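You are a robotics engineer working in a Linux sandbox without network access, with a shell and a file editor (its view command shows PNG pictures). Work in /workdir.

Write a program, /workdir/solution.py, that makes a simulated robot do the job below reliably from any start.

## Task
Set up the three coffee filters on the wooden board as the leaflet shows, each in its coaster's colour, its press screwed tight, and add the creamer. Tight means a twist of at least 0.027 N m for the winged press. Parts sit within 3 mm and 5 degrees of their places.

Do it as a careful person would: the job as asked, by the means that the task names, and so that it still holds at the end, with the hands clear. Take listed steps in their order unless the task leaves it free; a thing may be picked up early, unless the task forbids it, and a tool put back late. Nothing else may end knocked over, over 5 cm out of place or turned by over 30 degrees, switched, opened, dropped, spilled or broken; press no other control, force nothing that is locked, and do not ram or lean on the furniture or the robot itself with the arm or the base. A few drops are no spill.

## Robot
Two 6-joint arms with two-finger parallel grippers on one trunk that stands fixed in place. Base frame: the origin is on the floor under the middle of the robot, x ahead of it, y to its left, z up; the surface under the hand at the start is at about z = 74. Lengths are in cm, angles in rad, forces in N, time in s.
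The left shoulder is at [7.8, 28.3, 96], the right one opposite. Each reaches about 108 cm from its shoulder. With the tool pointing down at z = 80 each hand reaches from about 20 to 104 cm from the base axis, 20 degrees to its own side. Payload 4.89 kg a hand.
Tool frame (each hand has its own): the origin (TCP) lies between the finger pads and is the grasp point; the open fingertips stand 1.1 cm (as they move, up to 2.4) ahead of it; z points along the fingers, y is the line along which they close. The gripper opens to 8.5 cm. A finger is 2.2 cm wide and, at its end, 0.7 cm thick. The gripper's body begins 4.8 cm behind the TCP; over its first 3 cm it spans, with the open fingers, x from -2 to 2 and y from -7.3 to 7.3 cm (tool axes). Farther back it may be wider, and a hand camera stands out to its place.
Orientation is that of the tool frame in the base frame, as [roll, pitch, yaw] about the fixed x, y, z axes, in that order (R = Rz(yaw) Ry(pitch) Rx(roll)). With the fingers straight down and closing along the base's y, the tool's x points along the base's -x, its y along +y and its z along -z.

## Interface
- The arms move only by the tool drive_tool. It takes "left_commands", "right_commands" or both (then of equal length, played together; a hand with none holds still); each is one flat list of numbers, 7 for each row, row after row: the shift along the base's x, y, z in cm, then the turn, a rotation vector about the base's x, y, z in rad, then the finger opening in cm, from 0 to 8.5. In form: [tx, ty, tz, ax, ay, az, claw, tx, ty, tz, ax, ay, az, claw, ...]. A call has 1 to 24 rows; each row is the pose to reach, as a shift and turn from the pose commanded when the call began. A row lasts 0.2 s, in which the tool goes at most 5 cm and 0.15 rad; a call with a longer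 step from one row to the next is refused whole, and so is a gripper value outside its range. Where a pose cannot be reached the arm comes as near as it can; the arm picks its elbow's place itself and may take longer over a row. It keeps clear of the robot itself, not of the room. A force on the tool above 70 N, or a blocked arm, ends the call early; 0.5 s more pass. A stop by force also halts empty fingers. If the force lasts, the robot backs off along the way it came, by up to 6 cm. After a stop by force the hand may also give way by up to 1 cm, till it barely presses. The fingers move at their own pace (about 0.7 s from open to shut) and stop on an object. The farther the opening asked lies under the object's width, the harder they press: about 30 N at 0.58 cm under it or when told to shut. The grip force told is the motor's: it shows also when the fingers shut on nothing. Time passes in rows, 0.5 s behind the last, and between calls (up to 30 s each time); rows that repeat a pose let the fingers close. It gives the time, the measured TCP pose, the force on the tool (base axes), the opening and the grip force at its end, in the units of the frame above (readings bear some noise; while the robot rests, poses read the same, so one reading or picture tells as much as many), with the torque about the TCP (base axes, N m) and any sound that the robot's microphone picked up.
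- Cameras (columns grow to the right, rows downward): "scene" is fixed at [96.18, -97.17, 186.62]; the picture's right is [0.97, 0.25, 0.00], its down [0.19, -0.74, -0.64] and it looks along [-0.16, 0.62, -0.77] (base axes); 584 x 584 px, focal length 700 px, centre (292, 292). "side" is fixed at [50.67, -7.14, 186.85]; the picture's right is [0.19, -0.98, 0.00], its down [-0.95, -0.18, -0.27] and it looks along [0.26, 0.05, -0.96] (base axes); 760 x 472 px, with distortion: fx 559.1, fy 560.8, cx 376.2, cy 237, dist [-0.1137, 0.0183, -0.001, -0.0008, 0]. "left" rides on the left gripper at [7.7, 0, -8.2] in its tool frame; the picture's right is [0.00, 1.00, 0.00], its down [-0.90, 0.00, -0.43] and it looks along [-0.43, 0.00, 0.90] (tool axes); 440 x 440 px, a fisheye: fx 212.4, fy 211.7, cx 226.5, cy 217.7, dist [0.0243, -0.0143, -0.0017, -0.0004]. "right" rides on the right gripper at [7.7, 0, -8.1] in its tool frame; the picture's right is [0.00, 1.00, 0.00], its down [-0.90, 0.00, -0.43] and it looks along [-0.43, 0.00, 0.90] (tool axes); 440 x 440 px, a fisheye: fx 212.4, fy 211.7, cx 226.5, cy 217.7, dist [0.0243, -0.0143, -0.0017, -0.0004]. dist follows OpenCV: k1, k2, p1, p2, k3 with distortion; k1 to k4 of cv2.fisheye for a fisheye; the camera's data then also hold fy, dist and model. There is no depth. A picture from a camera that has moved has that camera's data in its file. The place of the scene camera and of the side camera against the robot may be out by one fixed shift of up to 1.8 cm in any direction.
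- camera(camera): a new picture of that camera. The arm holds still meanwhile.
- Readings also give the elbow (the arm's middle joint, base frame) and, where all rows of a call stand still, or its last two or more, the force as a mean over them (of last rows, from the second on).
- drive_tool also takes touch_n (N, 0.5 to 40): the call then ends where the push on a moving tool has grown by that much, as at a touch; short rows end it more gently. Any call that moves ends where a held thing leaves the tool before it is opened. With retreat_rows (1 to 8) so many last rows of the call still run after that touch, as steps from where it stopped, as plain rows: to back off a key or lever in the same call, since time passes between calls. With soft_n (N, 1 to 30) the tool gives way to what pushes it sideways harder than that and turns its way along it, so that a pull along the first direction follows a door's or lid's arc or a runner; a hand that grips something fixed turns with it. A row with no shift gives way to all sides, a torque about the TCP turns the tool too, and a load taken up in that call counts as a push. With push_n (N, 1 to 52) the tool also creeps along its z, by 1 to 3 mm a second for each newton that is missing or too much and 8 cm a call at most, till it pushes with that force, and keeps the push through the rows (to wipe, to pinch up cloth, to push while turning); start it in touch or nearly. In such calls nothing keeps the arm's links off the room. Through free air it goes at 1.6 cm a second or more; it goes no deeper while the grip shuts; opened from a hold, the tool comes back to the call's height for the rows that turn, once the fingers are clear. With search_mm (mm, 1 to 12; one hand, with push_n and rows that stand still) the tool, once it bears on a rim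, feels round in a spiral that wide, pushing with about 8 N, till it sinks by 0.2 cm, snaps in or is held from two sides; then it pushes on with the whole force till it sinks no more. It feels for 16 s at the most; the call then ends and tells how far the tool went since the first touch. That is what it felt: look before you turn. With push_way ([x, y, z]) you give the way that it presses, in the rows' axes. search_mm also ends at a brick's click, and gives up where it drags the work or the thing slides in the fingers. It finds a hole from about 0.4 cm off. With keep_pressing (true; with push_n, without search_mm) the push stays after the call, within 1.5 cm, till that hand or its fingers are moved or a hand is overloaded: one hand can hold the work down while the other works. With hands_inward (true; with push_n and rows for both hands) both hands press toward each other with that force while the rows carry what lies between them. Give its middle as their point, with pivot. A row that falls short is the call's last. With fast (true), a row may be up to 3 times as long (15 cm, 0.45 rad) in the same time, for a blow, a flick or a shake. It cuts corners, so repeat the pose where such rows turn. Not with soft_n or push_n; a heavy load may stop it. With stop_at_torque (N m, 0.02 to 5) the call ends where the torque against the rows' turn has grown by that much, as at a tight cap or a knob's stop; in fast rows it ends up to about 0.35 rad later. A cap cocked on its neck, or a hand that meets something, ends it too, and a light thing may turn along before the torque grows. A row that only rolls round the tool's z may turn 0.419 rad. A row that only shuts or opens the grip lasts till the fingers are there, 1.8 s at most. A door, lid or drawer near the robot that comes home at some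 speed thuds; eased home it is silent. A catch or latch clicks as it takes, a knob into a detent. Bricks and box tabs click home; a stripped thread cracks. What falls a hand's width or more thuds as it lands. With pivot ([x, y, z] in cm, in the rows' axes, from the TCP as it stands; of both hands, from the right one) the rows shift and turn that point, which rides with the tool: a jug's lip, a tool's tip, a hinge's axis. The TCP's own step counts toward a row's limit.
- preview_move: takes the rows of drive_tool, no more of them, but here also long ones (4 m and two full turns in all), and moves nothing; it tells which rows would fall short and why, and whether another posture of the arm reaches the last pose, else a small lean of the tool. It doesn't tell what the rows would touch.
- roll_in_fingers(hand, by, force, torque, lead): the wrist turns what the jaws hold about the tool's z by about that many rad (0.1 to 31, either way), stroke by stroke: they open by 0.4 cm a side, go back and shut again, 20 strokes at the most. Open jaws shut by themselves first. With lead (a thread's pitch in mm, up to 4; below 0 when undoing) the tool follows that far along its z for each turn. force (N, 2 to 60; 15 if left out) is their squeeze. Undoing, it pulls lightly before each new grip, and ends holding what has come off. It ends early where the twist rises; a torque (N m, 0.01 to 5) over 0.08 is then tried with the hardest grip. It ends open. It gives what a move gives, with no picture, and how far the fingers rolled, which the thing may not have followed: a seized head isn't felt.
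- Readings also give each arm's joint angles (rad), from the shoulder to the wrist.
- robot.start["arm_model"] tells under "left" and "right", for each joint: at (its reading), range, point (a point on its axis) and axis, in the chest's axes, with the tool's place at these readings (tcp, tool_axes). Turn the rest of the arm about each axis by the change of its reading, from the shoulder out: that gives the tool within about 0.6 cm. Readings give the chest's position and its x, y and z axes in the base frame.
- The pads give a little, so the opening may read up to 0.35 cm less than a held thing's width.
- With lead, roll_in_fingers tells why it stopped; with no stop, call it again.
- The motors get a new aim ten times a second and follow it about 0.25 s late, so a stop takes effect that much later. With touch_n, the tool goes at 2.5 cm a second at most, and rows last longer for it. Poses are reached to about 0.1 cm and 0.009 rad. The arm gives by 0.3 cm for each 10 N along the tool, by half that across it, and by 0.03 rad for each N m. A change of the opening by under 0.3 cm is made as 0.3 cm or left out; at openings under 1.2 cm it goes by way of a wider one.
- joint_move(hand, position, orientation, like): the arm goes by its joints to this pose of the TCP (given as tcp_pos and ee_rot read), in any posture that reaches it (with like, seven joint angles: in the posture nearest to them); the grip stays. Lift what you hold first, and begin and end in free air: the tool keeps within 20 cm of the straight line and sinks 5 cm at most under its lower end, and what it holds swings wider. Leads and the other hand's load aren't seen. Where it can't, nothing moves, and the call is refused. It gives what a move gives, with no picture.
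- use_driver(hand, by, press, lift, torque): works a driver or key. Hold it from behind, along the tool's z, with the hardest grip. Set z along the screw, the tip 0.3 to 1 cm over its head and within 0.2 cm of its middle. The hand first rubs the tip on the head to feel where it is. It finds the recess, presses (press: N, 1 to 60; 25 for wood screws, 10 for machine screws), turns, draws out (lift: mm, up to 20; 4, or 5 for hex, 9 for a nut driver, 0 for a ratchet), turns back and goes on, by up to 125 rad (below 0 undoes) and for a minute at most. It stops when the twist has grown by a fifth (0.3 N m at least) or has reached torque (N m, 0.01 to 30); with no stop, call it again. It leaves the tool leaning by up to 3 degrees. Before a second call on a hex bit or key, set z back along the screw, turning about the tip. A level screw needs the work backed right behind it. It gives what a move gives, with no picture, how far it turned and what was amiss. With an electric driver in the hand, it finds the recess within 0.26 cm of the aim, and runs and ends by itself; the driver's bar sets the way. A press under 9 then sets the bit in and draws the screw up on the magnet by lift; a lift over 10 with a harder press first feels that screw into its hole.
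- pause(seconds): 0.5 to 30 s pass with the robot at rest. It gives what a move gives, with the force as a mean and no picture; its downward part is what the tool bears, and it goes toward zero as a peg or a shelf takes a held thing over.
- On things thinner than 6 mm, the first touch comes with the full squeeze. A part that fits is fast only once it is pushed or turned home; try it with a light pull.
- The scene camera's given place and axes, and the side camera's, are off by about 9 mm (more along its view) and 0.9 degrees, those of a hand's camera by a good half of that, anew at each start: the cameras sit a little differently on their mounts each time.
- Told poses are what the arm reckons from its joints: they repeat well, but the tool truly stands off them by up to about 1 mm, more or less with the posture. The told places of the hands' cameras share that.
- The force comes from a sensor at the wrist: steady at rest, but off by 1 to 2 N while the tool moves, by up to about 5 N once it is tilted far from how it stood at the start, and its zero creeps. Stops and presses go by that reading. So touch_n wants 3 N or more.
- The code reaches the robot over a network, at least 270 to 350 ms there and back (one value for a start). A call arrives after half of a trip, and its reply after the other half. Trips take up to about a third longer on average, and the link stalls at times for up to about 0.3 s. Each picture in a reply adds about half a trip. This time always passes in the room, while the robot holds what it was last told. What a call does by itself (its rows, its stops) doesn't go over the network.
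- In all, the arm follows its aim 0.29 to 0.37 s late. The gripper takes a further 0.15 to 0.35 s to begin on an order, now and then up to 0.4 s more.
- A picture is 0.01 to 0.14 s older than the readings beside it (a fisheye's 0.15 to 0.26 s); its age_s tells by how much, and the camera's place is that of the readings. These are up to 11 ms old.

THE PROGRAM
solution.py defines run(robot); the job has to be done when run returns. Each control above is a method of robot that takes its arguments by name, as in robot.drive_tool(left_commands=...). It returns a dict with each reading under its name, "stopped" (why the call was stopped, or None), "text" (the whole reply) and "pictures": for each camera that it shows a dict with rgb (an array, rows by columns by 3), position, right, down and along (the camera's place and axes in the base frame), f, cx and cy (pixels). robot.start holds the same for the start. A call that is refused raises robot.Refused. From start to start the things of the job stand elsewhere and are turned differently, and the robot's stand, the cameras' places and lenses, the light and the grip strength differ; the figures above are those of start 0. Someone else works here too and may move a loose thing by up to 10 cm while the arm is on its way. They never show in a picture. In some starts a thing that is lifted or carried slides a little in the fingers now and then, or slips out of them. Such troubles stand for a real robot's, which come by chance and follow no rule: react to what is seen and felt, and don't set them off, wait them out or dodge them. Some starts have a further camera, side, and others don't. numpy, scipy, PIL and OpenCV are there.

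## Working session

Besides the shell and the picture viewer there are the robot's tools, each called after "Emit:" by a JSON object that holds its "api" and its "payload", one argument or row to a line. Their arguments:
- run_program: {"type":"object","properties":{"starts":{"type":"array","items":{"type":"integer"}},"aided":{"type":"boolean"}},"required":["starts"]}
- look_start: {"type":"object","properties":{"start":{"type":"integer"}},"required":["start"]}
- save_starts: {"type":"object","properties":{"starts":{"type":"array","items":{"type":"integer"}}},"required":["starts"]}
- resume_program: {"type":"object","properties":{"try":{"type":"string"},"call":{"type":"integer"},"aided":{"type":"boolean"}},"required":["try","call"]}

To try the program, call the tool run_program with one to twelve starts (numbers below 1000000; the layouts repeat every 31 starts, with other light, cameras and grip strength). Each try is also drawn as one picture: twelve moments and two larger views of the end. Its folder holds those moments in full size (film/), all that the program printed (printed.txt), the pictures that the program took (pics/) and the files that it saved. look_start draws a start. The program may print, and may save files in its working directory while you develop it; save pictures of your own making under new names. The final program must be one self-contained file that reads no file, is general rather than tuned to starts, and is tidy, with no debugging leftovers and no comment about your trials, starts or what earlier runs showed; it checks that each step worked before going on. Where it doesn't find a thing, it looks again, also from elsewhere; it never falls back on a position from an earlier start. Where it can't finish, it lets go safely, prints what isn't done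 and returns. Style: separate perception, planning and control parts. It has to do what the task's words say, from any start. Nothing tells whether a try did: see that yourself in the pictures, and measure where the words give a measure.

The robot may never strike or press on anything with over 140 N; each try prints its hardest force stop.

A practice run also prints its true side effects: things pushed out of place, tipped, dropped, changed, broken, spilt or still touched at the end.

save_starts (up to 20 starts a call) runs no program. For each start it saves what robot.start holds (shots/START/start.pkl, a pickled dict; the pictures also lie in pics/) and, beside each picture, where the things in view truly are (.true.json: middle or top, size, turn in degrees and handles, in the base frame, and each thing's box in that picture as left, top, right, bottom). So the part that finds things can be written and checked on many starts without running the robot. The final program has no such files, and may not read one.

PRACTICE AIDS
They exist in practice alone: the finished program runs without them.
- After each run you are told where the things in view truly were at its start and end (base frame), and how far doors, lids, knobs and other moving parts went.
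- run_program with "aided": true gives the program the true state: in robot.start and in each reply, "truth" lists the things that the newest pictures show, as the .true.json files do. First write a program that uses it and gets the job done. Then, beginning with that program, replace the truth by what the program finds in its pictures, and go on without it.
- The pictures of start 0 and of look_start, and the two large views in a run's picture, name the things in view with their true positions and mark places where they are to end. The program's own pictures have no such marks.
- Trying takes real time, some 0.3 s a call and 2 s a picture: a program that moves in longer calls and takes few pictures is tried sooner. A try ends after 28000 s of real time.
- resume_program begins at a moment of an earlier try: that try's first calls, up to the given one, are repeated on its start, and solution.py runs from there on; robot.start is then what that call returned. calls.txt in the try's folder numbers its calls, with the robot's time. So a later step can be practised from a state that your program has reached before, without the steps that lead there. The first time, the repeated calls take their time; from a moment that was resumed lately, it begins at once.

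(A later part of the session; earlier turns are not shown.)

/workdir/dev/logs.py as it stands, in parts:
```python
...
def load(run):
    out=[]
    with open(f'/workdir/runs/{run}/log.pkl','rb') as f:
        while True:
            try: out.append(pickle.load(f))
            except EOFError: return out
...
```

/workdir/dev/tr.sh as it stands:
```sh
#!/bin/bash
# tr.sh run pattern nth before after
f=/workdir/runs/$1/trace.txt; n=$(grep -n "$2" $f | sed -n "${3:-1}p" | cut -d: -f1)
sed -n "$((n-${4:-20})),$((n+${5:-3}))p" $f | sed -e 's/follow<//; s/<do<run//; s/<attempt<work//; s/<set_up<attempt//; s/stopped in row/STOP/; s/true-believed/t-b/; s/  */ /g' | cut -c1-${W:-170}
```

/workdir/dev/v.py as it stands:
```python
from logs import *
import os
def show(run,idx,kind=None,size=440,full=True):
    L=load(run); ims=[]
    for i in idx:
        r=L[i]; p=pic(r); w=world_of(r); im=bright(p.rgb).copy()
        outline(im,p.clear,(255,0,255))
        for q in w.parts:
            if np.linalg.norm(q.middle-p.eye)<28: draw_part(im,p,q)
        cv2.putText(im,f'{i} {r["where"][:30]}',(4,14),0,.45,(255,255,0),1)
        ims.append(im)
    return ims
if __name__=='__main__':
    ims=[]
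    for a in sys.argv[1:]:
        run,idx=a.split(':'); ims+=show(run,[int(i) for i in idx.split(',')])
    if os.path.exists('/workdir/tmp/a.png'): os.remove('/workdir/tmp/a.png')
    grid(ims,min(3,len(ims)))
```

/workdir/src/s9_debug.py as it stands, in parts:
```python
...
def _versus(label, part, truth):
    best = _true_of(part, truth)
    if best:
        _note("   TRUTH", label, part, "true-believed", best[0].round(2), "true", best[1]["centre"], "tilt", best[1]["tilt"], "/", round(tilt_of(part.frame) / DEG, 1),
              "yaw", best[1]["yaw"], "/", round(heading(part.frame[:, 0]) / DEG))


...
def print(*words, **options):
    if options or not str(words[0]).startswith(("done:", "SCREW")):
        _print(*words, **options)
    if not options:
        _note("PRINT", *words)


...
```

```bash
cd /workdir && W=200 dev/tr.sh 020_start3 "PRINT trouble" 1 22 45
```

```text
[ 125 273.5] R 7 [72.87 0.42 91.72] [-90. -1. -0.] w 7.15 7.2 0.0 F [ 0.8 -1. 0.1] Tz 0.01 shift_to<release<set_up
[ 126 273.5] LOOK 38 right set_up<do
[ 126 273.5] STACK red drip plate {'loose': True} [-0.03 -0.01 0.11] support 0.77
[ 126 273.5] TRUTH stack red drip plate t-b [-0.06 -0.05 0. ] true [72.9, 0.5, 83.6] tilt 0 / 0.6 yaw -140.0 / -45
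[ 126 273.5] PRINT done: the drip plate of the red filter
[ 127 276.2] R 1 [72.87 0.43 91.71] [-90. -1. -1.] w 7.8 7.8 0.0 F [ 0.6 -0.9 0. ] Tz -0.01 open_to<pick<fetch<set_up
[ 128 280.8] R 18 [ 71.89 -39.21 84.09] [15. 0. 0.] w 7.8 7.8 0.0 F [ 0.3 -0.5 0.5] Tz 0.01 go<pick<fetch
[ 129 280.8] LOOK 39 right pick<fetch
[ 129 280.8] TRUTH regrip gold drip plate t-b [-0.01 -0. -0.04] true [71.8, -39.2, 74.9] tilt 0 / 0.0 yaw -172.0 / 0
[ 130 283.1] R 4 [ 71.77 -39.2 82.14] [15. 0. -0.] w 7.8 7.8 0.0 F [ 0.1 -0.5 0.4] Tz 0.03 shift_to<pick<fetch
[ 131 286.5] R 12 {'touch_n': 4.0} [ 71.8 -39.11 77.08] [15. 0. -0.] w 7.8 7.8 0.0 F [ 0.5 -0.4 0.9] Tz 0.01 feel_to<pick<fetch<set_up
[ 132 286.5] LOOK 40 right pick<fetch
[ 132 286.5] TRUTH regrip gold drip plate t-b [-0.06 -0.03 -0.04] true [71.8, -39.2, 74.9] tilt 0 / 0.0 yaw -172.0 / 0
[ 133 289.4] R 1 [ 71.81 -39.12 77.11] [15. 0. -0.] w 5.0 5.75 21.3 F [ 0.5 -0.4 0.8] Tz 0.01 open_to<close_on<pick<fetch
[ 134 291.6] R 6 [ 71.82 -39.18 80.15] [15. 0. -0.] w 5.0 5.75 21.7 F [ 0.2 0.1 -0.2] Tz 0.01 shift_to<pick<fetch
[ 135 297.2] R 23 [76.18 -4.36 89.08] [60. -0. 0.] w 5.0 5.75 21.8 F [ 0.1 -0.6 0.1] Tz 0.01 go<aim<bring
[ 136 297.2] LOOK 41 right aim<bring
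[ 136 297.2] LOAD moved [-0.03 0.03 -0.02] [-0. -0.3 -0. ]
[ 136 297.2] TRUTH load gold drip plate t-b [ 0.02 -0.1 -0.03] true [76.2, -4.4, 86.9] tilt 0 / 0.2 yaw -128.0 / 45
[ 136 297.2] STACK glass {} [-0.03 0.04 -0.07] support 0.8
[ 136 297.2] TRUTH stack glass t-b [ 0.03 -0.05 0.12] true [73.0, -10.0, 79.6] tilt 0 / 0.0 yaw -141.0 / -30
[ 137 300.4] R 9 [ 73.03 -10.03 87.67] [60. -0. 0.] w 5.0 4.67 0.1 F [ 0. -0.1 0.1] Tz 0.0 STOP 9 (right hand): go<bring<set_up
[ 137 300.4] PRINT trouble with the drip plate of the gold filter: it slipped out of the fingers
[ 138 301.8] R 1 [ 73.04 -10.02 87.65] [60. -0. 0.] w 6.6 6.6 0.0 F [ 0.3 -0.2 0.3] Tz 0.01 open_to<free_hand<recover<attempt
[ 139 304.1] R 7 [ 73.01 -10.05 94.63] [60. -0. 0.] w 6.6 6.6 0.0 F [-0.2 -0.5 -0.1] Tz 0.0 shift_to<recover<attempt
[ 140 306.3] R 6 [74.44 2.08 99.71] [45. -0. 0.] w 6.6 6.55 0.0 F [ 0.4 0.1 -0.2] Tz 0.0 go<look_at<circle_round
[ 141 307.9] R 1 [74.42 2.06 99.69] [45. 0. 0.] w 8.5 8.53 0.2 F [ 0.4 -0.4 0.1] Tz 0.01 open_to<look_at<circle_round<confirm
[ 142 307.9] LOOK 42 right look_at<circle_round<confirm<inspect
[ 142 307.9] STACK red drip plate {'loose': True} [-0.08 -0.03 0.06] support 0.67
[ 142 307.9] TRUTH stack red drip plate t-b [-0. -0.03 0.05] true [72.9, 0.5, 83.6] tilt 0 / 0.7 yaw -140.0 / -45
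[ 143 310.8] R 6 [74.09 -8.17 95.72] [60. -0. -0.] w 8.5 8.53 0.0 F [-0.2 0. 0.2] Tz 0.03 go<look_at<circle_round
[ 144 310.8] LOOK 43 right look_at<circle_round<confirm<inspect
[ 144 310.8] STACK glass {'loose': True} [0.42 0.28 1.29] support 0.8
[ 144 310.8] TRUTH stack glass t-b [-0.18 -0.14 -1.23] true [73.0, -10.0, 79.6] tilt 0 / 4.2 yaw -141.0 / -30
[ 145 314.1] R 7 [ 72.32 -12.68 95.57] [75. 20. 0.] w 8.5 8.53 0.2 F [ 1.7 -0.8 0.3] Tz 0.09 go<look_at<circle_round
[ 146 314.1] LOOK 44 right look_at<circle_round<confirm<inspect
[ 146 314.1] STACK glass {'loose': True} [-0.15 0.02 1.07] support 0.58
[ 146 314.1] TRUTH stack glass t-b [ 0.09 -0.04 -1.02] true [73.0, -10.0, 79.6] tilt 0 / 1.5 yaw -141.0 / -30
[ 147 318.9] R 16 [70.29 -9.26 95.59] [-15. 20. 0.] w 8.5 8.53 0.0 F [-0.1 0.1 0.5] Tz 0.0 go<look_at<circle_round
[ 148 318.9] LOOK 45 right look_at<circle_round<confirm<inspect
[ 148 318.9] STACK glass {'loose': True} [-0. 0.1 0.96] support 0.51
[ 148 318.9] TRUTH stack glass t-b [-0.02 -0.07 -0.91] true [73.0, -10.0, 79.6] tilt 0 / 1.5 yaw -141.0 / -30
[ 148 318.9] PRINT the top of the gold stack is not as it should be
[ 149 321.8] R 6 [ 75.03 -21.03 95.73] [-15. -0. -0.] w 8.5 8.53 0.0 F [ 0. -0.2 0.3] Tz 0.01 go<look_at<circle_round
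[ 150 321.8] LOOK 46 right look_at<circle_round<confirm<inspect
[ 150 321.8] STACK glass {'loose': True} [-0.05 0.12 -0.07] support 0.77
[ 150 321.8] TRUTH stack glass t-b [-0.07 -0.08 0.12] true [72.9, -20.5, 79.6] tilt 0 / 0.7 yaw 80.0 / -120
[ 151 324.7] R 6 [ 72.95 -10.01 96.84] [ 0. -0. -0.] w 8.5 8.53 0.0 F [ 0.1 -0.7 0. ] Tz 0.02 go<look_at<circle_round
[ 152 324.7] LOOK 47 right look_at<circle_round<search<recover
[ 153 329.0] R 14 [ 71.07 -17.65 95.61] [75. 20. 0.] w 8.5 8.53 0.0 F [ 1.6 -0.4 0.5] Tz 0.06 go<look_at<circle_round
[ 154 329.0] LOOK 48 right look_at<circle_round<search<recover
[ 155 332.3] R 8 [ 87.9 -20.21 98.5 ] [ 75. -10. 0.] w 8.5 8.53 0.1 F [-1. 0. 0.3] Tz 0.06 go<look_at<survey
[ 156 332.3] LOOK 49 right look_at<survey<search<recover
[ 157 335.8] R 10 [ 94.01 -48.41 98.5 ] [105. -10. -0.] w 8.5 8.53 0.1 F [-0.3 0.3 -0.3] Tz 0.03 go<look_at<survey
[ 158 335.8] LOOK 50 right look_at<survey<search<recover
[ 159 339.7] R 10 [ 66.9 -51.64 98.6 ] [ 60. -10. -0.] w 8.5 8.53 0.0 F [-0.8 0.1 0. ] Tz 0.06 go<look_at<survey
[ 160 339.7] LOOK 51 right look_at<survey<search<recover
[ 161 343.3] R 10 [ 64.69 -26.97 98.56] [ 15. -10. 0.] w 8.5 8.53 0.2 F [-0.1 -0.5 -0.3] Tz 0.01 go<look_at<survey
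[ 162 343.3] LOOK 52 right look_at<survey<search<recover
[ 163 346.7] R 9 [ 41.99 -25. 103.03] [ 0. 0. -0.] w 8.5 8.53 0.0 F [ 0.6 -0.6 0.1] Tz 0.0 go<use<look_at
[ 164 349.7] L 10 [63.69 8.7 98.55] [ 45. -10. 0.] w 6.95 7.0 0.0 F [1.2 1.1 0.4] Tz -0.01 go<look_at<survey
[ 165 351.3] L 1 [63.68 8.7 98.56] [ 45. -10. 0.] w 8.5 8.53 0.0 F [1.1 1. 0.4] Tz -0.01 open_to<look_at<survey<search
[ 166 351.3] LOOK 53 left look_at<survey<search<recover
[ 167 355.7] L 14 [71.95 26.03 97.56] [-30. -20. -0.] w 8.5 8.53 0.0 F [ 2. 1.1 -0.1] Tz 0.08 go<look_at<survey
[ 168 355.7] LOOK 54 left look_at<survey<search<recover
[ 169 359.6] L 12 [90.85 26.26 98.5 ] [-90. -10. 0.] w 8.5 8.53 0.1 F [ 0.9 0.7 -0.9] Tz 0.02 go<look_at<survey
[ 170 359.6] LOOK 55 left look_at<survey<search<recover
[ 171 363.2] L 10 [84.39 1.3 98.55] [-135. -10. -0.] w 8.5 8.53 0.0 F [ 0.8 0.8 -1.2] Tz 0.02 go<look_at<survey
```

```bash
cd /workdir && W=190 dev/tr.sh 020_start4 "PRINT trouble" 1 14 8; echo; W=190 dev/tr.sh 020_start6 "PRINT the blue" 1 4 14; echo; W=190 dev/tr.sh 020_start10 "PRINT the blue" 1 3 10
```

```text
[ 77 164.3] TRUTH regrip creamer t-b [-0.01 -0.14 -0. ] true [89.1, 29.3, 76.5] tilt 0 / 0.0 yaw 175.0 / 0
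[ 78 166.4] L 1 [88.37 28.37 85.94] [60. 15. -0.] w 6.56 6.52 0.1 F [-0.7 -0.2 -0.1] Tz 0.01 open_to<pick<fetch<set_up
[ 79 168.2] L 4 [88.63 28.61 83.97] [60. 15. -0.] w 6.56 6.52 0.2 F [-0.5 -0.1 1. ] Tz 0.01 shift_to<pick<fetch
[ 80 171.6] L 12 {'touch_n': 4.0} [88.96 29.22 78.98] [60. 15. -0.] w 6.56 6.52 0.0 F [-0.1 0.3 0.7] Tz 0.01 feel_to<pick<fetch<set_up
[ 81 171.6] LOOK 28 left pick<fetch
[ 81 171.6] TRUTH regrip creamer t-b [-0.06 -0.2 -0. ] true [89.1, 29.3, 76.5] tilt 0 / 0.0 yaw 175.0 / 0
[ 82 174.0] L 1 [88.95 29.21 79.02] [60. 15. -0.] w 3.76 4.6 26.9 F [-0.6 0.1 1.1] Tz 0.0 open_to<close_on<pick<fetch
[ 83 176.2] L 6 [88.99 29.23 82.04] [60. 15. -0.] w 3.76 4.6 27.3 F [-0.2 0.5 -0.6] Tz -0.01 shift_to<pick<fetch
[ 84 180.1] L 14 [81.91 2.49 87.61] [ 7. 15. 0.] w 3.76 4.6 26.9 F [ 0.3 0. -1.8] Tz 0.03 go<aim<bring
[ 85 184.5] L 17 [ 74.83 -24.25 90.21] [-45. 15. -0.] w 3.76 4.6 27.4 F [ 0.2 -0.4 -1.9] Tz 0.02 go<aim<bring
[ 86 184.5] LOOK 29 left aim<bring
[ 86 184.5] LOAD moved [ 0.16 0.13 -0.06] [-0. 2. 0.]
[ 86 184.5] TRUTH load creamer t-b [-0.21 -0.03 -0. ] true [74.9, -24.4, 87.7] tilt 0 / 2.0 yaw 70.0 / -105
[ 86 184.5] STACK coaster {} [ 0. 0.01 -0. ] support 0.83
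[ 86 184.5] PRINT trouble with the creamer: the hand cannot reach the place as it holds the part
[ 87 187.4] L 6 {'touch_n': 4.0} [ 74.84 -24.25 92.6 ] [-45. 15. -0.] w 3.76 4.6 27.4 F [ 0. -0.3 -2.1] Tz 0.0 feel_to<put_away<attempt<free_hand
[ 88 187.4] LOOK 30 left put_away<attempt<free_hand<recover
[ 88 187.4] LOAD moved [0.03 0.03 0.05] [ 0. 0.5 -0. ]
[ 88 187.4] TRUTH load creamer t-b [-0.24 -0.05 -0.04] true [74.9, -24.4, 90.0] tilt 0 / 2.6 yaw 70.0 / -105
[ 89 192.8] L 18 [ 53.06 -15.53 80.27] [-105. 17. -0.] w 3.76 4.6 27.1 F [ 0. -0.8 -0.2] Tz -0.01 go<aim<bring
[ 90 192.8] LOOK 31 left aim<bring<put_aside<put_away
[ 90 192.8] LOAD moved [ 0.08 -0.09 -0.03] [ 0. 0.2 -0. ]
[ 90 192.8] TRUTH load creamer t-b [-0.04 0.05 0.07] true [53.0, -15.8, 77.8] tilt 2 / 0.4 yaw 10.0 / -165

[ 193 406.0] R 1 [73.05 4.93 94.66] [-34. -0. -0.] w 7.07 7.1 0.1 F [-0.3 -0.5 -0.5] Tz -0.02 open_to<pick<fetch<set_up
[ 194 409.2] R 11 [ 78.4 -25.27 86.09] [-60. -0. -0.] w 7.07 7.1 0.1 F [-0.3 0.2 -0.1] Tz -0.02 go<pick<fetch
[ 195 409.2] LOOK 55 right pick<fetch
[ 195 409.2] TRUTH regrip blue cup t-b [ 0.07 0.09 -0.05] true [78.5, -25.2, 76.7] tilt 0 / 0.0 yaw -91.0 / 112
[ 195 409.2] PRINT the blue cup has moved
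[ 196 412.6] R 6 [ 78.46 -25.33 86.18] [-38. 0. -0.] w 7.07 7.1 0.1 F [-0.7 0.3 0.2] Tz -0.01 go<pick<fetch
[ 197 412.6] LOOK 56 right pick<fetch
[ 197 412.6] TRUTH regrip blue cup t-b [ 0.07 0.09 -0.05] true [78.5, -25.2, 76.7] tilt 0 / 0.0 yaw -91.0 / -92
[ 197 412.6] PRINT the blue cup has moved
[ 198 416.1] R 7 [ 78.42 -25.23 86.1 ] [-62. 0. 0.] w 7.07 7.1 0.1 F [ 0.4 -0.4 -0.5] Tz -0.01 go<pick<fetch
[ 199 416.1] LOOK 57 right pick<fetch
[ 199 416.1] TRUTH regrip blue cup t-b [ 0.05 0.08 -0.05] true [78.5, -25.2, 76.7] tilt 0 / 0.0 yaw -91.0 / -70
[ 199 416.1] PRINT the blue cup has moved
[ 200 419.4] R 6 [ 78.42 -25.28 86.07] [-40. -0. -0.] w 7.07 7.1 0.1 F [-0.1 0. -0.2] Tz -0.03 go<pick<fetch
[ 201 419.4] LOOK 58 right pick<fetch
[ 201 419.4] TRUTH regrip blue cup t-b [ 0.06 0.12 -0.05] true [78.5, -25.2, 76.7] tilt 0 / 0.0 yaw -91.0 / -92
[ 201 419.4] PRINT the blue cup has moved
[ 202 422.7] R 6 [ 78.46 -25.39 86.14] [-62. -0. -0.] w 7.07 7.1 0.0 F [ 0. -0.2 0. ] Tz -0.03 go<pick<fetch
[ 203 422.7] LOOK 59 right pick<fetch

[ 223 488.4] R 15 [57.56 -3.08 86.18] [-58. -0. -0.] w 7.07 7.08 0.0 F [ 0.1 -0.5 0. ] Tz 0.01 go<pick<fetch
[ 224 488.4] LOOK 59 right pick<fetch
[ 224 488.4] TRUTH regrip blue cup t-b [-0.05 0.2 -0.05] true [57.5, -3.0, 76.7] tilt 0 / 0.0 yaw -90.0 / 120
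[ 224 488.4] PRINT the blue cup has moved
[ 225 492.2] R 7 [57.53 -3.16 86.11] [-30. 0. 0.] w 7.07 7.08 0.1 F [ 0.4 -0.2 0. ] Tz -0.01 go<pick<fetch
[ 226 492.2] LOOK 60 right pick<fetch
[ 226 492.2] TRUTH regrip blue cup t-b [-0.03 0.12 -0.05] true [57.5, -3.0, 76.7] tilt 0 / 0.0 yaw -90.0 / -90
[ 226 492.2] PRINT the blue cup has moved
[ 227 497.9] R 16 [57.53 -3.16 86.06] [60. 0. 0.] w 7.07 7.08 0.0 F [-0.6 0.3 -0.9] Tz 0.01 go<pick<fetch
[ 228 497.9] LOOK 61 right pick<fetch
[ 228 497.9] TRUTH regrip blue cup t-b [ 0.03 0.1 -0.05] true [57.5, -3.0, 76.7] tilt 0 / 0.0 yaw -90.0 / -90
[ 229 500.2] R 4 [57.47 -3.12 84.1 ] [60. -0. -0.] w 7.07 7.08 0.1 F [0.3 0.6 0.1] Tz 0.01 shift_to<pick<fetch
[ 230 503.6] R 12 {'touch_n': 4.0} [57.51 -3.09 79.13] [60. -0. 0.] w 7.07 7.08 0.1 F [-0.6 0.3 0.1] Tz 0.01 feel_to<pick<fetch<set_up
[ 231 503.6] LOOK 62 right pick<fetch
```

```bash
cd /workdir && W=190 dev/tr.sh 020_start8 "PRINT trouble" 1 32 3 | grep -v "open_to"
```

```text
[ 99 215.6] L 7 [78.11 -9.79 90.67] [-105. 2. -0.] w 7.04 7.08 0.2 F [-0.5 -0.2 0.4] Tz -0.02 shift_to<release<set_up
[ 100 215.6] LOOK 30 left set_up<do
[ 100 215.6] STACK glass {'loose': True} [-0.03 -0.01 -0.14] support 0.67
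[ 100 215.6] TRUTH stack glass t-b [0.16 0.06 0.19] true [78.1, -10.0, 79.6] tilt 0 / 0.7 yaw -135.0 / -105
[ 100 215.6] PRINT done: the glass of the gold filter
[ 101 221.3] L 15 [79.62 10.44 88.32] [-23. 13. -0.] w 7.04 7.08 0.0 F [ 0.5 -0.1 1.2] Tz -0.01 go<pick<fetch
[ 102 225.3] L 15 [81.2 30.72 85.85] [60. 25. 0.] w 7.04 7.08 0.0 F [-1.5 0.3 1. ] Tz -0.09 go<pick<fetch
[ 103 225.3] LOOK 31 left pick<fetch
[ 103 225.3] TRUTH regrip creamer t-b [ 0.01 -0.07 -0. ] true [82.2, 32.4, 76.5] tilt 0 / 0.0 yaw -96.0 / 0
[ 105 229.2] L 4 [81.38 31.07 83.95] [60. 25. -0.] w 6.56 6.56 0.0 F [-1.2 -0.4 1.1] Tz -0.06 shift_to<pick<fetch
[ 106 232.5] L 12 {'touch_n': 4.0} [81.95 32.08 79.05] [60. 25. 0.] w 6.56 6.56 0.0 F [-2.1 0.3 1.3] Tz -0.11 feel_to<pick<fetch<set_up
[ 107 232.5] LOOK 32 left pick<fetch
[ 107 232.5] TRUTH regrip creamer t-b [-0.01 -0.18 -0. ] true [82.2, 32.4, 76.5] tilt 0 / 0.0 yaw -96.0 / 0
[ 109 237.6] L 6 [81.96 32.09 82.08] [60. 25. 0.] w 3.76 4.48 23.4 F [-2.2 0.4 -0.3] Tz -0.14 shift_to<pick<fetch
[ 110 242.8] L 20 [78.78 0.5 92.18] [ 7. 25. 0.] w 3.76 4.48 24.2 F [-0.3 1.2 0.8] Tz -0.08 go<aim<bring
[ 111 247.2] L 17 [ 75.55 -31.13 87.26] [-45. 25. 0.] w 3.76 4.48 22.9 F [0.6 0.3 0.9] Tz 0.0 go<aim<bring
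[ 112 247.2] LOOK 33 left aim<bring
[ 112 247.2] LOAD moved [ 0.13 -0.05 -0.02] [ 0. 0.3 -0. ]
[ 112 247.2] TRUTH load creamer t-b [-0.03 0.06 -0.05] true [75.8, -31.4, 84.6] tilt 3 / 0.4 yaw 160.0 / -105
[ 112 247.2] STACK coaster {} [-0.03 -0.02 -0. ] support 0.86
[ 113 251.2] L 12 [ 77.89 -27.6 83.27] [-75. 25. 0.] w 3.76 4.48 23.1 F [ 1.3 -0.3 1.5] Tz -0.05 go<bring<set_up
[ 114 252.9] L 4 [ 77.88 -27.59 82.74] [-75. 25. 0.] w 3.76 4.48 23.3 F [ 0.3 -0.1 -0.1] Tz 0.0 shift_to<bring<set_up
[ 115 255.4] L 15 {'touch_n': 3.0} [ 77.9 -27.64 81.46] [-75. 25. 0.] w 3.76 4.48 23.4 F [ 1.8 -0.6 1.3] Tz -0.09 STOP 8 (left hand): feel_to<<genexpr><bring<set_up
[ 116 257.4] L 5 [ 77.84 -27.57 83.35] [-75. 25. 0.] w 3.76 4.48 23.7 F [ 0.4 -1. 0.3] Tz -0.02 shift_to<bring<set_up
[ 117 260.0] L 8 [ 74.43 -29.62 87.28] [-76. 25. 1.] w 3.76 4.48 23.4 F [1.4 0.1 0.3] Tz -0.07 go<aim<bring
[ 118 260.0] LOOK 34 left aim<bring
[ 118 260.0] LOAD moved [ 0.02 0.01 -0.06] [ 0. -0. -0.]
[ 118 260.0] TRUTH load creamer t-b [ 0.1 -0. -0.02] true [74.6, -30.0, 84.7] tilt 4 / 0.3 yaw 130.0 / -135
[ 118 260.0] STACK coaster {} [-0.01 0.01 0.01] support 0.83
[ 118 260.0] PRINT trouble with the creamer: the hand cannot reach the place as it holds the part
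[ 119 262.8] L 6 {'touch_n': 4.0} [ 74.47 -29.58 89.66] [-76. 25. 1.] w 3.76 4.48 23.2 F [ 0.7 0.5 -0.2] Tz -0.04 feel_to<put_away<attempt<free_hand
[ 120 262.8] LOOK 35 left put_away<attempt<free_hand<recover
[ 120 262.8] LOAD moved [-0.02 -0.03 -0.01] [ 0. 0. -0.]
```

```bash
cd /workdir && cat > dev/moves.py <<'E'
"""when did the things truly move, as seen in the looks' truth (not held)"""
from logs import *
for run in sys.argv[1:]:
    last={}
    for r in load(run):
        seen=Counter()
        for t in r['truth'] or []:
            n=t['name']
            if n.split()[-1] not in('glass','plate','cup','lid','creamer','press'): continue
            c=np.array(t['centre'])
            prev=last.setdefault(n,[])
            if not any(np.linalg.norm(c-p)<0.35 for p in prev):
                held=r['load'] is not None and np.linalg.norm(c-r['frames'][r['side']][:3,3])<6
                if not held:
                    if r['index']>19: print(run,r['index'],round(r['time']),n,c,'tilt',t['tilt'],r['where'][:40])
                    prev.append(c)
E
cd dev && python3 moves.py 020_start8 | head -20; cd ..; grep -n "PRINT" runs/020_start8/trace.txt | head -20 | cut -c1-150
```

```text
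020_start8 22 129 short glass [77.9  0.5 79.6] tilt 0 set_up<attempt<work<do
020_start8 25 154 short glass [76.6 -1.4 79.8] tilt 59 aim<bring<set_up<attempt
020_start8 30 216 short glass [ 78.1 -10.   79.6] tilt 0 set_up<attempt<work<do
020_start8 37 289 china creamer [64.  -9.9 76.5] tilt 0 look_at<circle_round<recover<attempt
020_start8 41 322 china creamer [ 78.  -28.   78.3] tilt 0 set_up<attempt<work<do
020_start8 45 363 short glass [ 77.9 -20.5  79.6] tilt 0 set_up<attempt<work<do
020_start8 51 406 red drip plate [ 63.9 -10.1  74.9] tilt 0 look_at<circle_round<confirm<inspect
020_start8 231 1317 gold drip plate [ 78.1 -10.1  83.6] tilt 0 set_up<attempt<work<do
020_start8 237 1369 blue drip plate [58.   1.9 74.9] tilt 0 look_at<circle_round<confirm<inspect
020_start8 316 1813 blue drip plate [ 78.  -20.6  83.6] tilt 0 set_up<attempt<work<do
020_start8 319 1841 gold brewing cup [100.  -48.   76.7] tilt 0 look_at<circle_round<search<recover
020_start8 343 1976 gold brewing cup [ 78.1 -10.1  86.3] tilt 0 set_up<attempt<work<do
020_start8 347 2009 blue brewing cup [ 78.  -20.6  86.3] tilt 0 set_up<attempt<work<do
020_start8 351 2052 winged press [ 58.  -28.   76.6] tilt 0 pick<fetch<set_up<attempt
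020_start8 354 2092 winged press [ 78.1 -10.1  87.7] tilt 0 tighten<attempt<work<do
020_start8 358 2175 winged press [78.  -9.9 87.4] tilt 0 knobs<screw_down<tighten<attempt
020_start8 366 2257 winged press [ 64.  -34.   76.6] tilt 0 pick<fetch<set_up<attempt
020_start8 369 2291 winged press [ 77.9 -20.6  87.7] tilt 0 tighten<attempt<work<do
020_start8 370 2354 winged press [ 78.1 -20.6  87.4] tilt 0 knobs<screw_down<tighten<attempt
020_start8 384 2489 gold phin lid [ 78.1 -10.3  90.3] tilt 0 set_up<attempt<work<do
67:[  59   129.4] PRINT done: the glass of the red filter
128:[ 100   215.6] PRINT done: the glass of the gold filter
155:[ 118   260.0] PRINT trouble with the creamer: the hand cannot reach the place as it holds the part
196:[ 147   322.5] PRINT done: the creamer
221:[ 164   362.6] PRINT done: the glass of the blue filter
238:[ 174   381.6] PRINT trouble with the drip plate of the red filter: the glass is not to be seen at its place
280:[ 201   434.8] PRINT trouble with the drip plate of the red filter: the glass is not to be seen at its place
308:[ 218   469.7] PRINT the top of the red stack is not as it should be
403:[ 304   649.3] PRINT trouble with the glass of the red filter: no such part is to be seen
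491:[ 387   825.2] PRINT trouble with the glass of the red filter: no such part is to be seen
579:[ 470  1002.2] PRINT trouble with the glass of the red filter: no such part is to be seen
667:[ 553  1179.7] PRINT trouble with the glass of the red filter: no such part is to be seen
744:[ 617  1316.8] PRINT done: the drip plate of the gold filter
762:[ 628  1342.4] PRINT trouble with the drip plate of the blue filter: the hand cannot reach the place as it holds the part
851:[ 702  1500.0] PRINT trouble with the drip plate of the blue filter: the hand cannot reach the place as it holds the part
939:[ 775  1656.2] PRINT trouble with the drip plate of the blue filter: the hand cannot reach the place as it holds the part
1029:[ 848  1812.6] PRINT done: the drip plate of the blue filter
1041:[ 857  1834.2] PRINT trouble with the cup of the gold filter: it slipped out of the fingers
1117:[ 924  1976.2] PRINT done: the cup of the gold filter
1142:[ 940  2009.3] PRINT done: the cup of the blue filter
```

```bash
cd /workdir && W=190 dev/tr.sh 020_start8 "PRINT done: the glass of the red" 1 14 22 | grep -v "open_to"; cd dev; python3 v.py 020_start8:21,22,25
```

```text
[ 51 114.0] L 6 [76.37 13.88 83.85] [-0. -0. -0.] w 4.84 5.56 23.1 F [ 0.5 -0.3 -1.4] Tz -0.01 shift_to<pick<fetch
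[ 52 117.4] L 12 [83.6 -2.78 86.6 ] [-15. -0. -0.] w 4.84 5.56 23.5 F [-0.1 0.1 -0.6] Tz -0.03 go<aim<bring
[ 53 117.4] LOOK 21 left aim<bring
[ 53 117.4] LOAD moved [ 0. 0.03 -0.01] [ 0. 0.1 -0. ]
[ 53 117.4] TRUTH load glass t-b [ 0.06 -0.04 0.04] true [83.7, -2.8, 83.5] tilt 0 / 0.2 yaw 129.0 / -15
[ 53 117.4] STACK red coaster {} [-0.02 0.02 0.02] support 0.9
[ 54 120.8] L 9 [77.92 0.46 85.08] [-30. -0. -0.] w 4.84 5.56 23.6 F [-0.2 -0.2 -0.7] Tz 0.01 go<bring<set_up
[ 55 122.5] L 4 [77.94 0.47 84.51] [-30. -0. -0.] w 4.84 5.56 23.6 F [-0.5 -0.7 -1. ] Tz -0.01 shift_to<bring<set_up
[ 56 125.5] L 15 {'touch_n': 3.0} [77.89 0.53 82.71] [-30. -0. -0.] w 4.84 5.56 23.7 F [0.4 0.2 1.4] Tz -0.01 STOP 11 (left hand): feel_to<<genexpr><bring<set_up
[ 58 129.4] L 7 [77.87 0.53 88.73] [-30. -0. -0.] w 6.96 6.96 0.0 F [ 0.2 0.5 -0.2] Tz -0.01 shift_to<release<set_up
[ 59 129.4] LOOK 22 left set_up<do
[ 59 129.4] STACK glass {'loose': True} [ 0.07 0.1 -0.11] support 0.75
[ 59 129.4] TRUTH stack glass t-b [-0.07 -0.03 0.16] true [77.9, 0.5, 79.6] tilt 0 / 1.2 yaw 114.0 / -30
[ 59 129.4] PRINT done: the glass of the red filter
[ 61 135.7] L 8 [87.29 20.92 87.79] [-0. -0. -0.] w 7.64 7.68 0.1 F [-0.1 -0.8 0.4] Tz -0.01 go<pick<fetch
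[ 62 135.7] LOOK 23 left pick<fetch
[ 62 135.7] TRUTH regrip glass t-b [ 0.09 -0.05 0.05] true [87.3, 20.9, 77.8] tilt 0 / 0.0 yaw -27.0 / 0
[ 63 138.0] L 4 [87.21 20.97 85.75] [-0. 0. 0.] w 7.64 7.68 0.1 F [ 0.2 -0.5 0.9] Tz 0.0 shift_to<pick<fetch
[ 64 141.4] L 12 {'touch_n': 4.0} [87.19 20.95 80.79] [ 0. -0. -0.] w 7.64 7.68 0.1 F [-0.3 0.3 0.6] Tz -0.01 feel_to<pick<fetch<set_up
[ 65 141.4] LOOK 24 left pick<fetch
[ 65 141.4] TRUTH regrip glass t-b [ 0.01 -0.06 0.05] true [87.3, 20.9, 77.8] tilt 0 / 0.0 yaw -27.0 / 0
[ 67 146.5] L 6 [87.19 20.93 83.82] [ 0. -0. -0.] w 4.84 5.64 23.7 F [-0.3 0.2 -0.7] Tz -0.02 shift_to<pick<fetch
[ 68 151.8] L 21 [ 74.64 -15.57 93.49] [-60. -0. -0.] w 4.84 5.64 23.7 F [ 0.7 0. -0.6] Tz 0.0 go<aim<bring
[ 69 153.9] L 6 [ 74.69 -15.57 86.53] [-60. -0. 0.] w 4.84 5.64 23.9 F [ 0.1 -0.5 -0.4] Tz -0.01 go<aim<bring
[ 70 153.9] LOOK 25 left aim<bring
[ 70 153.9] LOAD moved [ 0.24 -0.02 -0.12] [0. 0.5 0. ]
[ 70 153.9] TRUTH load glass t-b [ 0.07 -0.21 -2.19] true [74.7, -15.7, 81.4] tilt 0 / 0.4 yaw -89.0 / -60
[ 70 153.9] STACK gold coaster {} [-0.03 0.01 0.02] support 0.85
[ 71 159.1] L 18 [ 77.94 -10.08 84.85] [-120. -0. 0.] w 4.84 5.64 23.8 F [ 1.4 0.8 -1. ] Tz -0.02 go<bring<set_up
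[ 72 160.9] L 4 [ 77.96 -10.06 84.73] [-120. 1. -0.] w 4.84 5.64 23.8 F [0.6 1.7 7.4] Tz -0.01 shift_to<bring<set_up
[ 73 162.3] L 17 {'touch_n': 3.0} [ 77.96 -10.08 84.72] [-120. 1. -0.] w 4.84 5.64 23.3 F [1.1 1.3 1.4] Tz -0.01 STOP 3 (left hand): feel_to<<genexpr><bring<set_up
[ 74 164.1] L 4 [ 77.88 -10.08 84.83] [-120. 1. -0.] w 4.84 5.64 23.6 F [ 0. -0.7 -0.7] Tz 0.0 shift_to<bring<set_up
[ 75 166.9] L 9 [ 74.6 -15.77 86.41] [-120. 0. -0.] w 4.84 5.64 23.8 F [ 0.3 0.7 -0.8] Tz -0.03 go<aim<bring
[ 76 166.9] LOOK 26 left aim<bring
```

View /workdir/tmp/a.png

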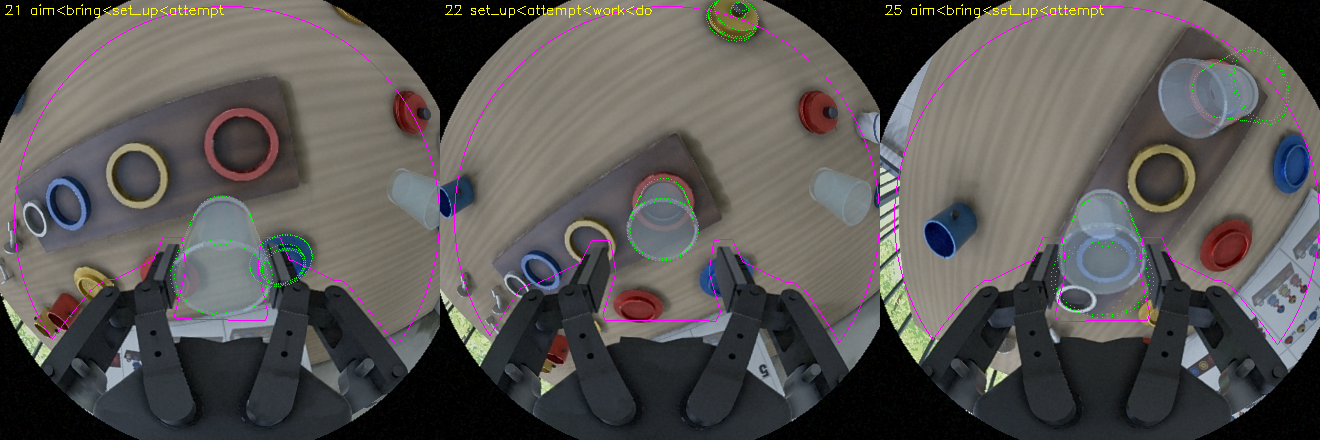

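```bash
cd /workdir && cat > dev/slips.sh <<'E'
#!/bin/bash
# the move in which each slip was felt
for r in "$@"; do grep -B1 -H "PRINT.*\(slipped\|left the tool\)" /workdir/runs/$r/trace.txt | grep -v "^--" | sed -e 's/.*runs\///; s/\/trace.txt//; s/follow<//; s/stopped in row/STOP/; s/  */ /g; s/F \[.*Tz [-0-9.]*//; s/PRINT trouble with//' | cut -c1-150; done
E
chmod +x dev/slips.sh; dev/slips.sh 020_start7 020_start8 020_start11 020_start12; cd dev; python3 moves.py 020_start7 020_start11 020_start12 | grep -v "set_up<attempt<work<do\|knobs<\|tighten<"
```

```text
020_start7-[ 51 106.6] L 6 [54.93 6.53 83.8 ] [ 0. 0. -0.] w 4.84 4.67 0.0  STOP 6 (left hand): shift_to<pick<fetch
020_start7:[ 51 106.6]  the glass of the red filter: it slipped out of the fingers
020_start7-[ 348 784.1] R 22 [ 87.95 -31. 86.7 ] [97. 1. -0.] w 3.5 3.36 0.1  STOP 9 (right hand): go<aim<bring
020_start7:[ 348 784.1]  the press of the gold filter: it slipped out of the fingers
020_start7-[ 418 931.3] R 6 [ 90.02 -31.95 84.46] [34. 0. 20.] w 4.4 4.32 0.1  shift_to<pick<make_room
020_start7:[ 418 931.3]  the press of the gold filter: STOP 1 (right hand): the held thing left the tool; the commanded pose is now the measured one
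020_start7-[ 443 977.4] R 6 [ 89.89 -31.73 84.51] [35. -0. 20.] w 4.4 4.45 0.1  shift_to<pick<make_room
020_start7:[ 443 977.4]  the press of the blue filter: STOP 1 (right hand): the held thing left the tool; the commanded pose is now the measured one
020_start8-[ 857 1834.2] R 6 [ 98.9 -47.62 82.37] [26. 15. -0.] w 4.27 4.0 0.0  STOP 6 (right hand): shift_to<pick<fetch
020_start8:[ 857 1834.2]  the cup of the gold filter: it slipped out of the fingers
020_start11-[ 201 426.0] L 6 [59.17 4.95 81.85] [ 0. -0. -0.] w 3.76 3.52 0.0  STOP 6 (left hand): shift_to<pick<fetch
020_start11:[ 201 426.0]  the creamer: it slipped out of the fingers
020_start11-[ 308 636.5] L 23 [ 76.41 -27.2 88.62] [-48. 25. 0.] w 4.27 4.0 0.1  STOP 5 (left hand): go<aim<bring
020_start11:[ 308 636.5]  the cup of the red filter: it slipped out of the fingers
020_start11-[ 597 1252.5] R 6 [ 56.84 -27.28 79.86] [46. 38. -0.] w 0.0 0.0 19.4  STOP 6 (right hand): shift_to<pick<make_room
020_start11:[ 597 1252.5]  the press of the blue filter: it slipped out of the fingers
020_start11-[ 637 1338.8] R 16 [ 58.97 -13.03 94.4 ] [-39. 0. -0.] w 0.0 0.0 18.2  STOP 6 (right hand): go<aim<bring
020_start11:[ 637 1338.8]  the press of the blue filter: it slipped out of the fingers
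020_start11-[ 684 1433.3] R 6 [52.11 -8.13 84.6 ] [-44. -0. 19.] w 4.4 4.45 0.0  shift_to<pick<make_room
020_start11:[ 684 1433.3]  the press of the blue filter: STOP 1 (right hand): the held thing left the tool; the commanded pose is now the measured one
020_start12-[ 717 1514.7] L 9 [ 73.17 19.42 100.17] [ 0. 15. 0.] w 0.8 0.73 0.0  STOP 9 (left hand): ['heard: thud'] go<aim<bring
020_start12:[ 717 1514.7]  the lid of the blue filter: it slipped out of the fingers
020_start7 70 541 winged press [ 63.9 -23.9  76.6] tilt 0 pick<fetch<set_up<attempt
020_start7 85 792 winged press [ 89.3 -30.9  75.2] tilt 110 look_at<circle_round<search<recover
020_start7 94 866 winged press [65.4 -4.3 75.2] tilt 110 pick<make_room<fetch<set_up
020_start7 105 938 winged press [ 89.1 -30.6  75.2] tilt 110 look_at<circle_round<recover<attempt
020_start7 114 1007 winged press [ 88.9 -30.3  75.2] tilt 110 look_at<circle_round<recover<attempt
020_start7 120 1054 winged press [ 88.6 -30.   75.2] tilt 110 look_at<circle_round<recover<attempt
020_start11 39 308 china creamer [59.6  5.2 76.5] tilt 0 look_at<circle_round<recover<attempt
020_start11 45 361 china creamer [58.9  5.1 76.5] tilt 0 look_at<circle_round<recover<attempt
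020_start11 54 433 china creamer [59.7  5.9 76.5] tilt 0 look_at<circle_round<search<recover
020_start11 60 460 short glass [104.2  30.2  77.8] tilt 0 pick<fetch<set_up<attempt
020_start11 84 649 red brewing cup [ 76.9 -28.1  76.7] tilt 0 look_at<circle_round<search<recover
020_start11 104 816 winged press [ 59.1 -13.1  76.6] tilt 0 pick<fetch<set_up<attempt
020_start11 120 1044 winged press [52.9 -7.  76.6] tilt 0 pick<fetch<set_up<attempt
020_start11 134 1241 winged press [ 59.1 -24.9  75.6] tilt 102 pick<make_room<fetch<set_up
020_start11 146 1346 winged press [ 57.7 -18.6  75.2] tilt 110 look_at<circle_round<search<recover
020_start11 154 1400 winged press [53.  -7.1 75.2] tilt 110 look_at<circle_round<search<put_aside
020_start12 62 508 winged press [ 59.  -33.7  76.6] tilt 0 pick<fetch<set_up<attempt
020_start12 79 732 winged press [ 53.1 -16.1  75.6] tilt 102 pick<make_room<fetch<set_up
020_start12 82 775 winged press [ 53.  -10.1  76.6] tilt 0 pick<fetch<set_up<attempt
020_start12 145 1521 blue phin lid [79.4 16.  75.8] tilt 136 look_at<circle_round<search<recover
020_start12 153 1591 blue phin lid [ 55.4 -11.6  75.9] tilt 0 look_at<circle_round<search<put_aside
```

```bash
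cd /workdir && grep -h "close_on<pick\|PRINT\|TRUTH regrip" runs/020_start7/trace.txt | sed -n '/press/,$p' | sed -e 's/  */ /g; s/F \[.*Tz [-0-9.]*//; s/true-believed/t-b/; s/open_to<close_on<//' | cut -c1-140 | head -48
```

```text
[ 237 502.2] TRUTH regrip press t-b [ 0.13 -0.12 -0.03] true [66.9, -38.1, 75.6] tilt 102 / 101.5 yaw -180.0 / 0
[ 241 509.5] TRUTH regrip press t-b [-0.02 -0.15 -0.03] true [66.9, -38.1, 75.6] tilt 102 / 101.5 yaw -180.0 / 0
[ 243 513.5] R 1 [ 63.41 -37.92 76.86] [-0. 38. 1.] w 0.0 0.61 29.0  pick<make_room
[ 255 540.7] TRUTH regrip press t-b [ 0.11 -0.01 0. ] true [63.9, -23.9, 76.6] tilt 0 / 0.0 yaw -15.0 / 165
[ 258 546.3] TRUTH regrip press t-b [ 0.13 -0.04 0. ] true [63.9, -23.9, 76.6] tilt 0 / 0.0 yaw -15.0 / 163
[ 259 548.7] R 1 [ 63.44 -23.84 80.51] [-15. 15. 0.] w 0.0 0.61 29.7  pick<fetch
[ 270 622.7] PRINT done: the press of the red filter
[ 305 698.5] PRINT SCREW 0 0.01 14.0
[ 312 711.8] PRINT SCREW 1 0.01 14.0
[ 314 714.6] PRINT SCREW 44 0.07 14.0
[ 321 728.2] PRINT SCREW -89 0.03 14.0
[ 323 730.9] PRINT SCREW 90 0.02 14.0
[ 330 744.6] PRINT SCREW -89 0.08 22.0
[ 337 755.2] PRINT done: screwing the red filter's press tight
[ 342 770.6] TRUTH regrip press t-b [ 0.06 0. -0.03] true [96.8, -42.4, 75.6] tilt 102 / 101.5 yaw -64.0 / 115
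[ 345 776.2] TRUTH regrip press t-b [ 0.07 0.02 -0.03] true [96.8, -42.4, 75.6] tilt 102 / 101.5 yaw -64.0 / 115
[ 346 779.1] R 1 [ 95.7 -40.2 77.38] [115. 2. -0.] w 3.5 4.29 24.2  pick<make_room
[ 348 784.1] PRINT trouble with the press of the gold filter: it slipped out of the fingers
[ 363 813.9] TRUTH regrip press t-b [-0.01 -0.1 -0.03] true [107.1, -37.1, 75.6] tilt 102 / 101.5 yaw 121.0 / -61
[ 367 821.1] TRUTH regrip press t-b [ 0.07 -0.02 -0.03] true [107.1, -37.1, 75.6] tilt 102 / 101.5 yaw 121.0 / -61
[ 368 824.0] R 1 [106.53 -37.11 77.27] [ 36. 30. -13.] w 4.4 5.2 30.5  pick<make_room
[ 386 865.7] PRINT the press is no longer where it was
[ 386 865.7] PRINT the table has changed
[ 399 894.3] TRUTH regrip press t-b [ 0.16 -0.1 -0.01] true [89.3, -30.9, 75.2] tilt 110 / 109.8 yaw -146.0 / 34
[ 403 901.6] TRUTH regrip press t-b [ 0.16 -0.12 -0.01] true [89.3, -30.9, 75.2] tilt 110 / 109.8 yaw -146.0 / 34
[ 404 903.9] R 1 [ 89.36 -31.07 77.61] [34. -0. 20.] w 4.4 4.45 0.9  pick<make_room
[ 405 906.3] R 1 [ 89.37 -31.07 77.62] [34. -0. 20.] w 7.2 7.2 0.0  pick<make_room
[ 406 908.4] PRINT trouble with the press of the gold filter: the fingers shut to 4.5 cm, not to 5.2 cm
[ 412 918.1] TRUTH regrip press t-b [ 0.07 -0.11 -0.01] true [89.1, -30.7, 75.2] tilt 110 / 109.8 yaw -146.0 / 34
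[ 416 925.6] TRUTH regrip press t-b [ 0.1 -0.13 -0.01] true [89.1, -30.7, 75.2] tilt 110 / 109.8 yaw -146.0 / 35
[ 417 929.1] R 1 [ 89.33 -30.9 77.66] [35. 0. 20.] w 4.4 4.32 0.1  stopped in row 1 (right hand): pick<make_room
[ 418 931.3] PRINT trouble with the press of the gold filter: stopped in row 1 (right hand): the held thing left the tool; the commanded pos
[ 424 941.2] TRUTH regrip press t-b [ 0.12 -0.09 -0.01] true [89.1, -30.6, 75.2] tilt 110 / 109.8 yaw -146.0 / 35
[ 428 948.4] TRUTH regrip press t-b [ 0.09 -0.07 -0.01] true [89.1, -30.6, 75.2] tilt 110 / 109.8 yaw -146.0 / 34
[ 429 951.1] R 1 [ 89.27 -30.78 77.6 ] [35. -0. 20.] w 4.4 4.61 0.4  pick<make_room
[ 430 953.1] R 1 [ 89.25 -30.8 77.53] [35. -0. 20.] w 7.2 7.23 0.1  pick<make_room
[ 431 955.2] PRINT trouble with the press of the gold filter: the fingers shut to 4.6 cm, not to 5.2 cm
[ 437 965.0] TRUTH regrip press t-b [ 0.11 -0.17 -0.01] true [89.1, -30.6, 75.2] tilt 110 / 109.8 yaw -146.0 / 35
[ 441 972.4] TRUTH regrip press t-b [ 0.11 -0.18 -0.01] true [89.1, -30.6, 75.2] tilt 110 / 109.8 yaw -146.0 / 34
[ 442 975.3] R 1 [ 89.22 -30.76 77.71] [35. -0. 20.] w 4.4 4.16 0.1  stopped in row 1 (right hand): pick<make_room
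[ 443 977.4] PRINT trouble with the press of the blue filter: stopped in row 1 (right hand): the held thing left the tool; the commanded pos
[ 449 987.5] TRUTH regrip press t-b [ 0.07 -0.15 -0.01] true [89.0, -30.5, 75.2] tilt 110 / 109.8 yaw -145.0 / 36
[ 453 994.7] TRUTH regrip press t-b [ 0. -0.15 -0.01] true [89.0, -30.5, 75.2] tilt 110 / 109.8 yaw -145.0 / 36
[ 454 996.8] R 1 [ 89.2 -30.6 77.58] [36. -0. 20.] w 4.4 4.45 1.6  pick<make_room
[ 455 999.0] R 1 [ 89.2 -30.6 77.6] [36. -0. 20.] w 7.2 7.2 0.0  pick<make_room
[ 456 1001.1] PRINT trouble with the press of the blue filter: the fingers shut to 4.5 cm, not to 5.2 cm
[ 462 1010.9] TRUTH regrip press t-b [ 0.03 -0.15 -0.01] true [88.9, -30.3, 75.2] tilt 110 / 109.8 yaw -144.0 / 38
[ 466 1018.1] TRUTH regrip press t-b [ 0.11 -0.12 -0.01] true [88.9, -30.3, 75.2] tilt 110 / 109.8 yaw -144.0 / 36
```

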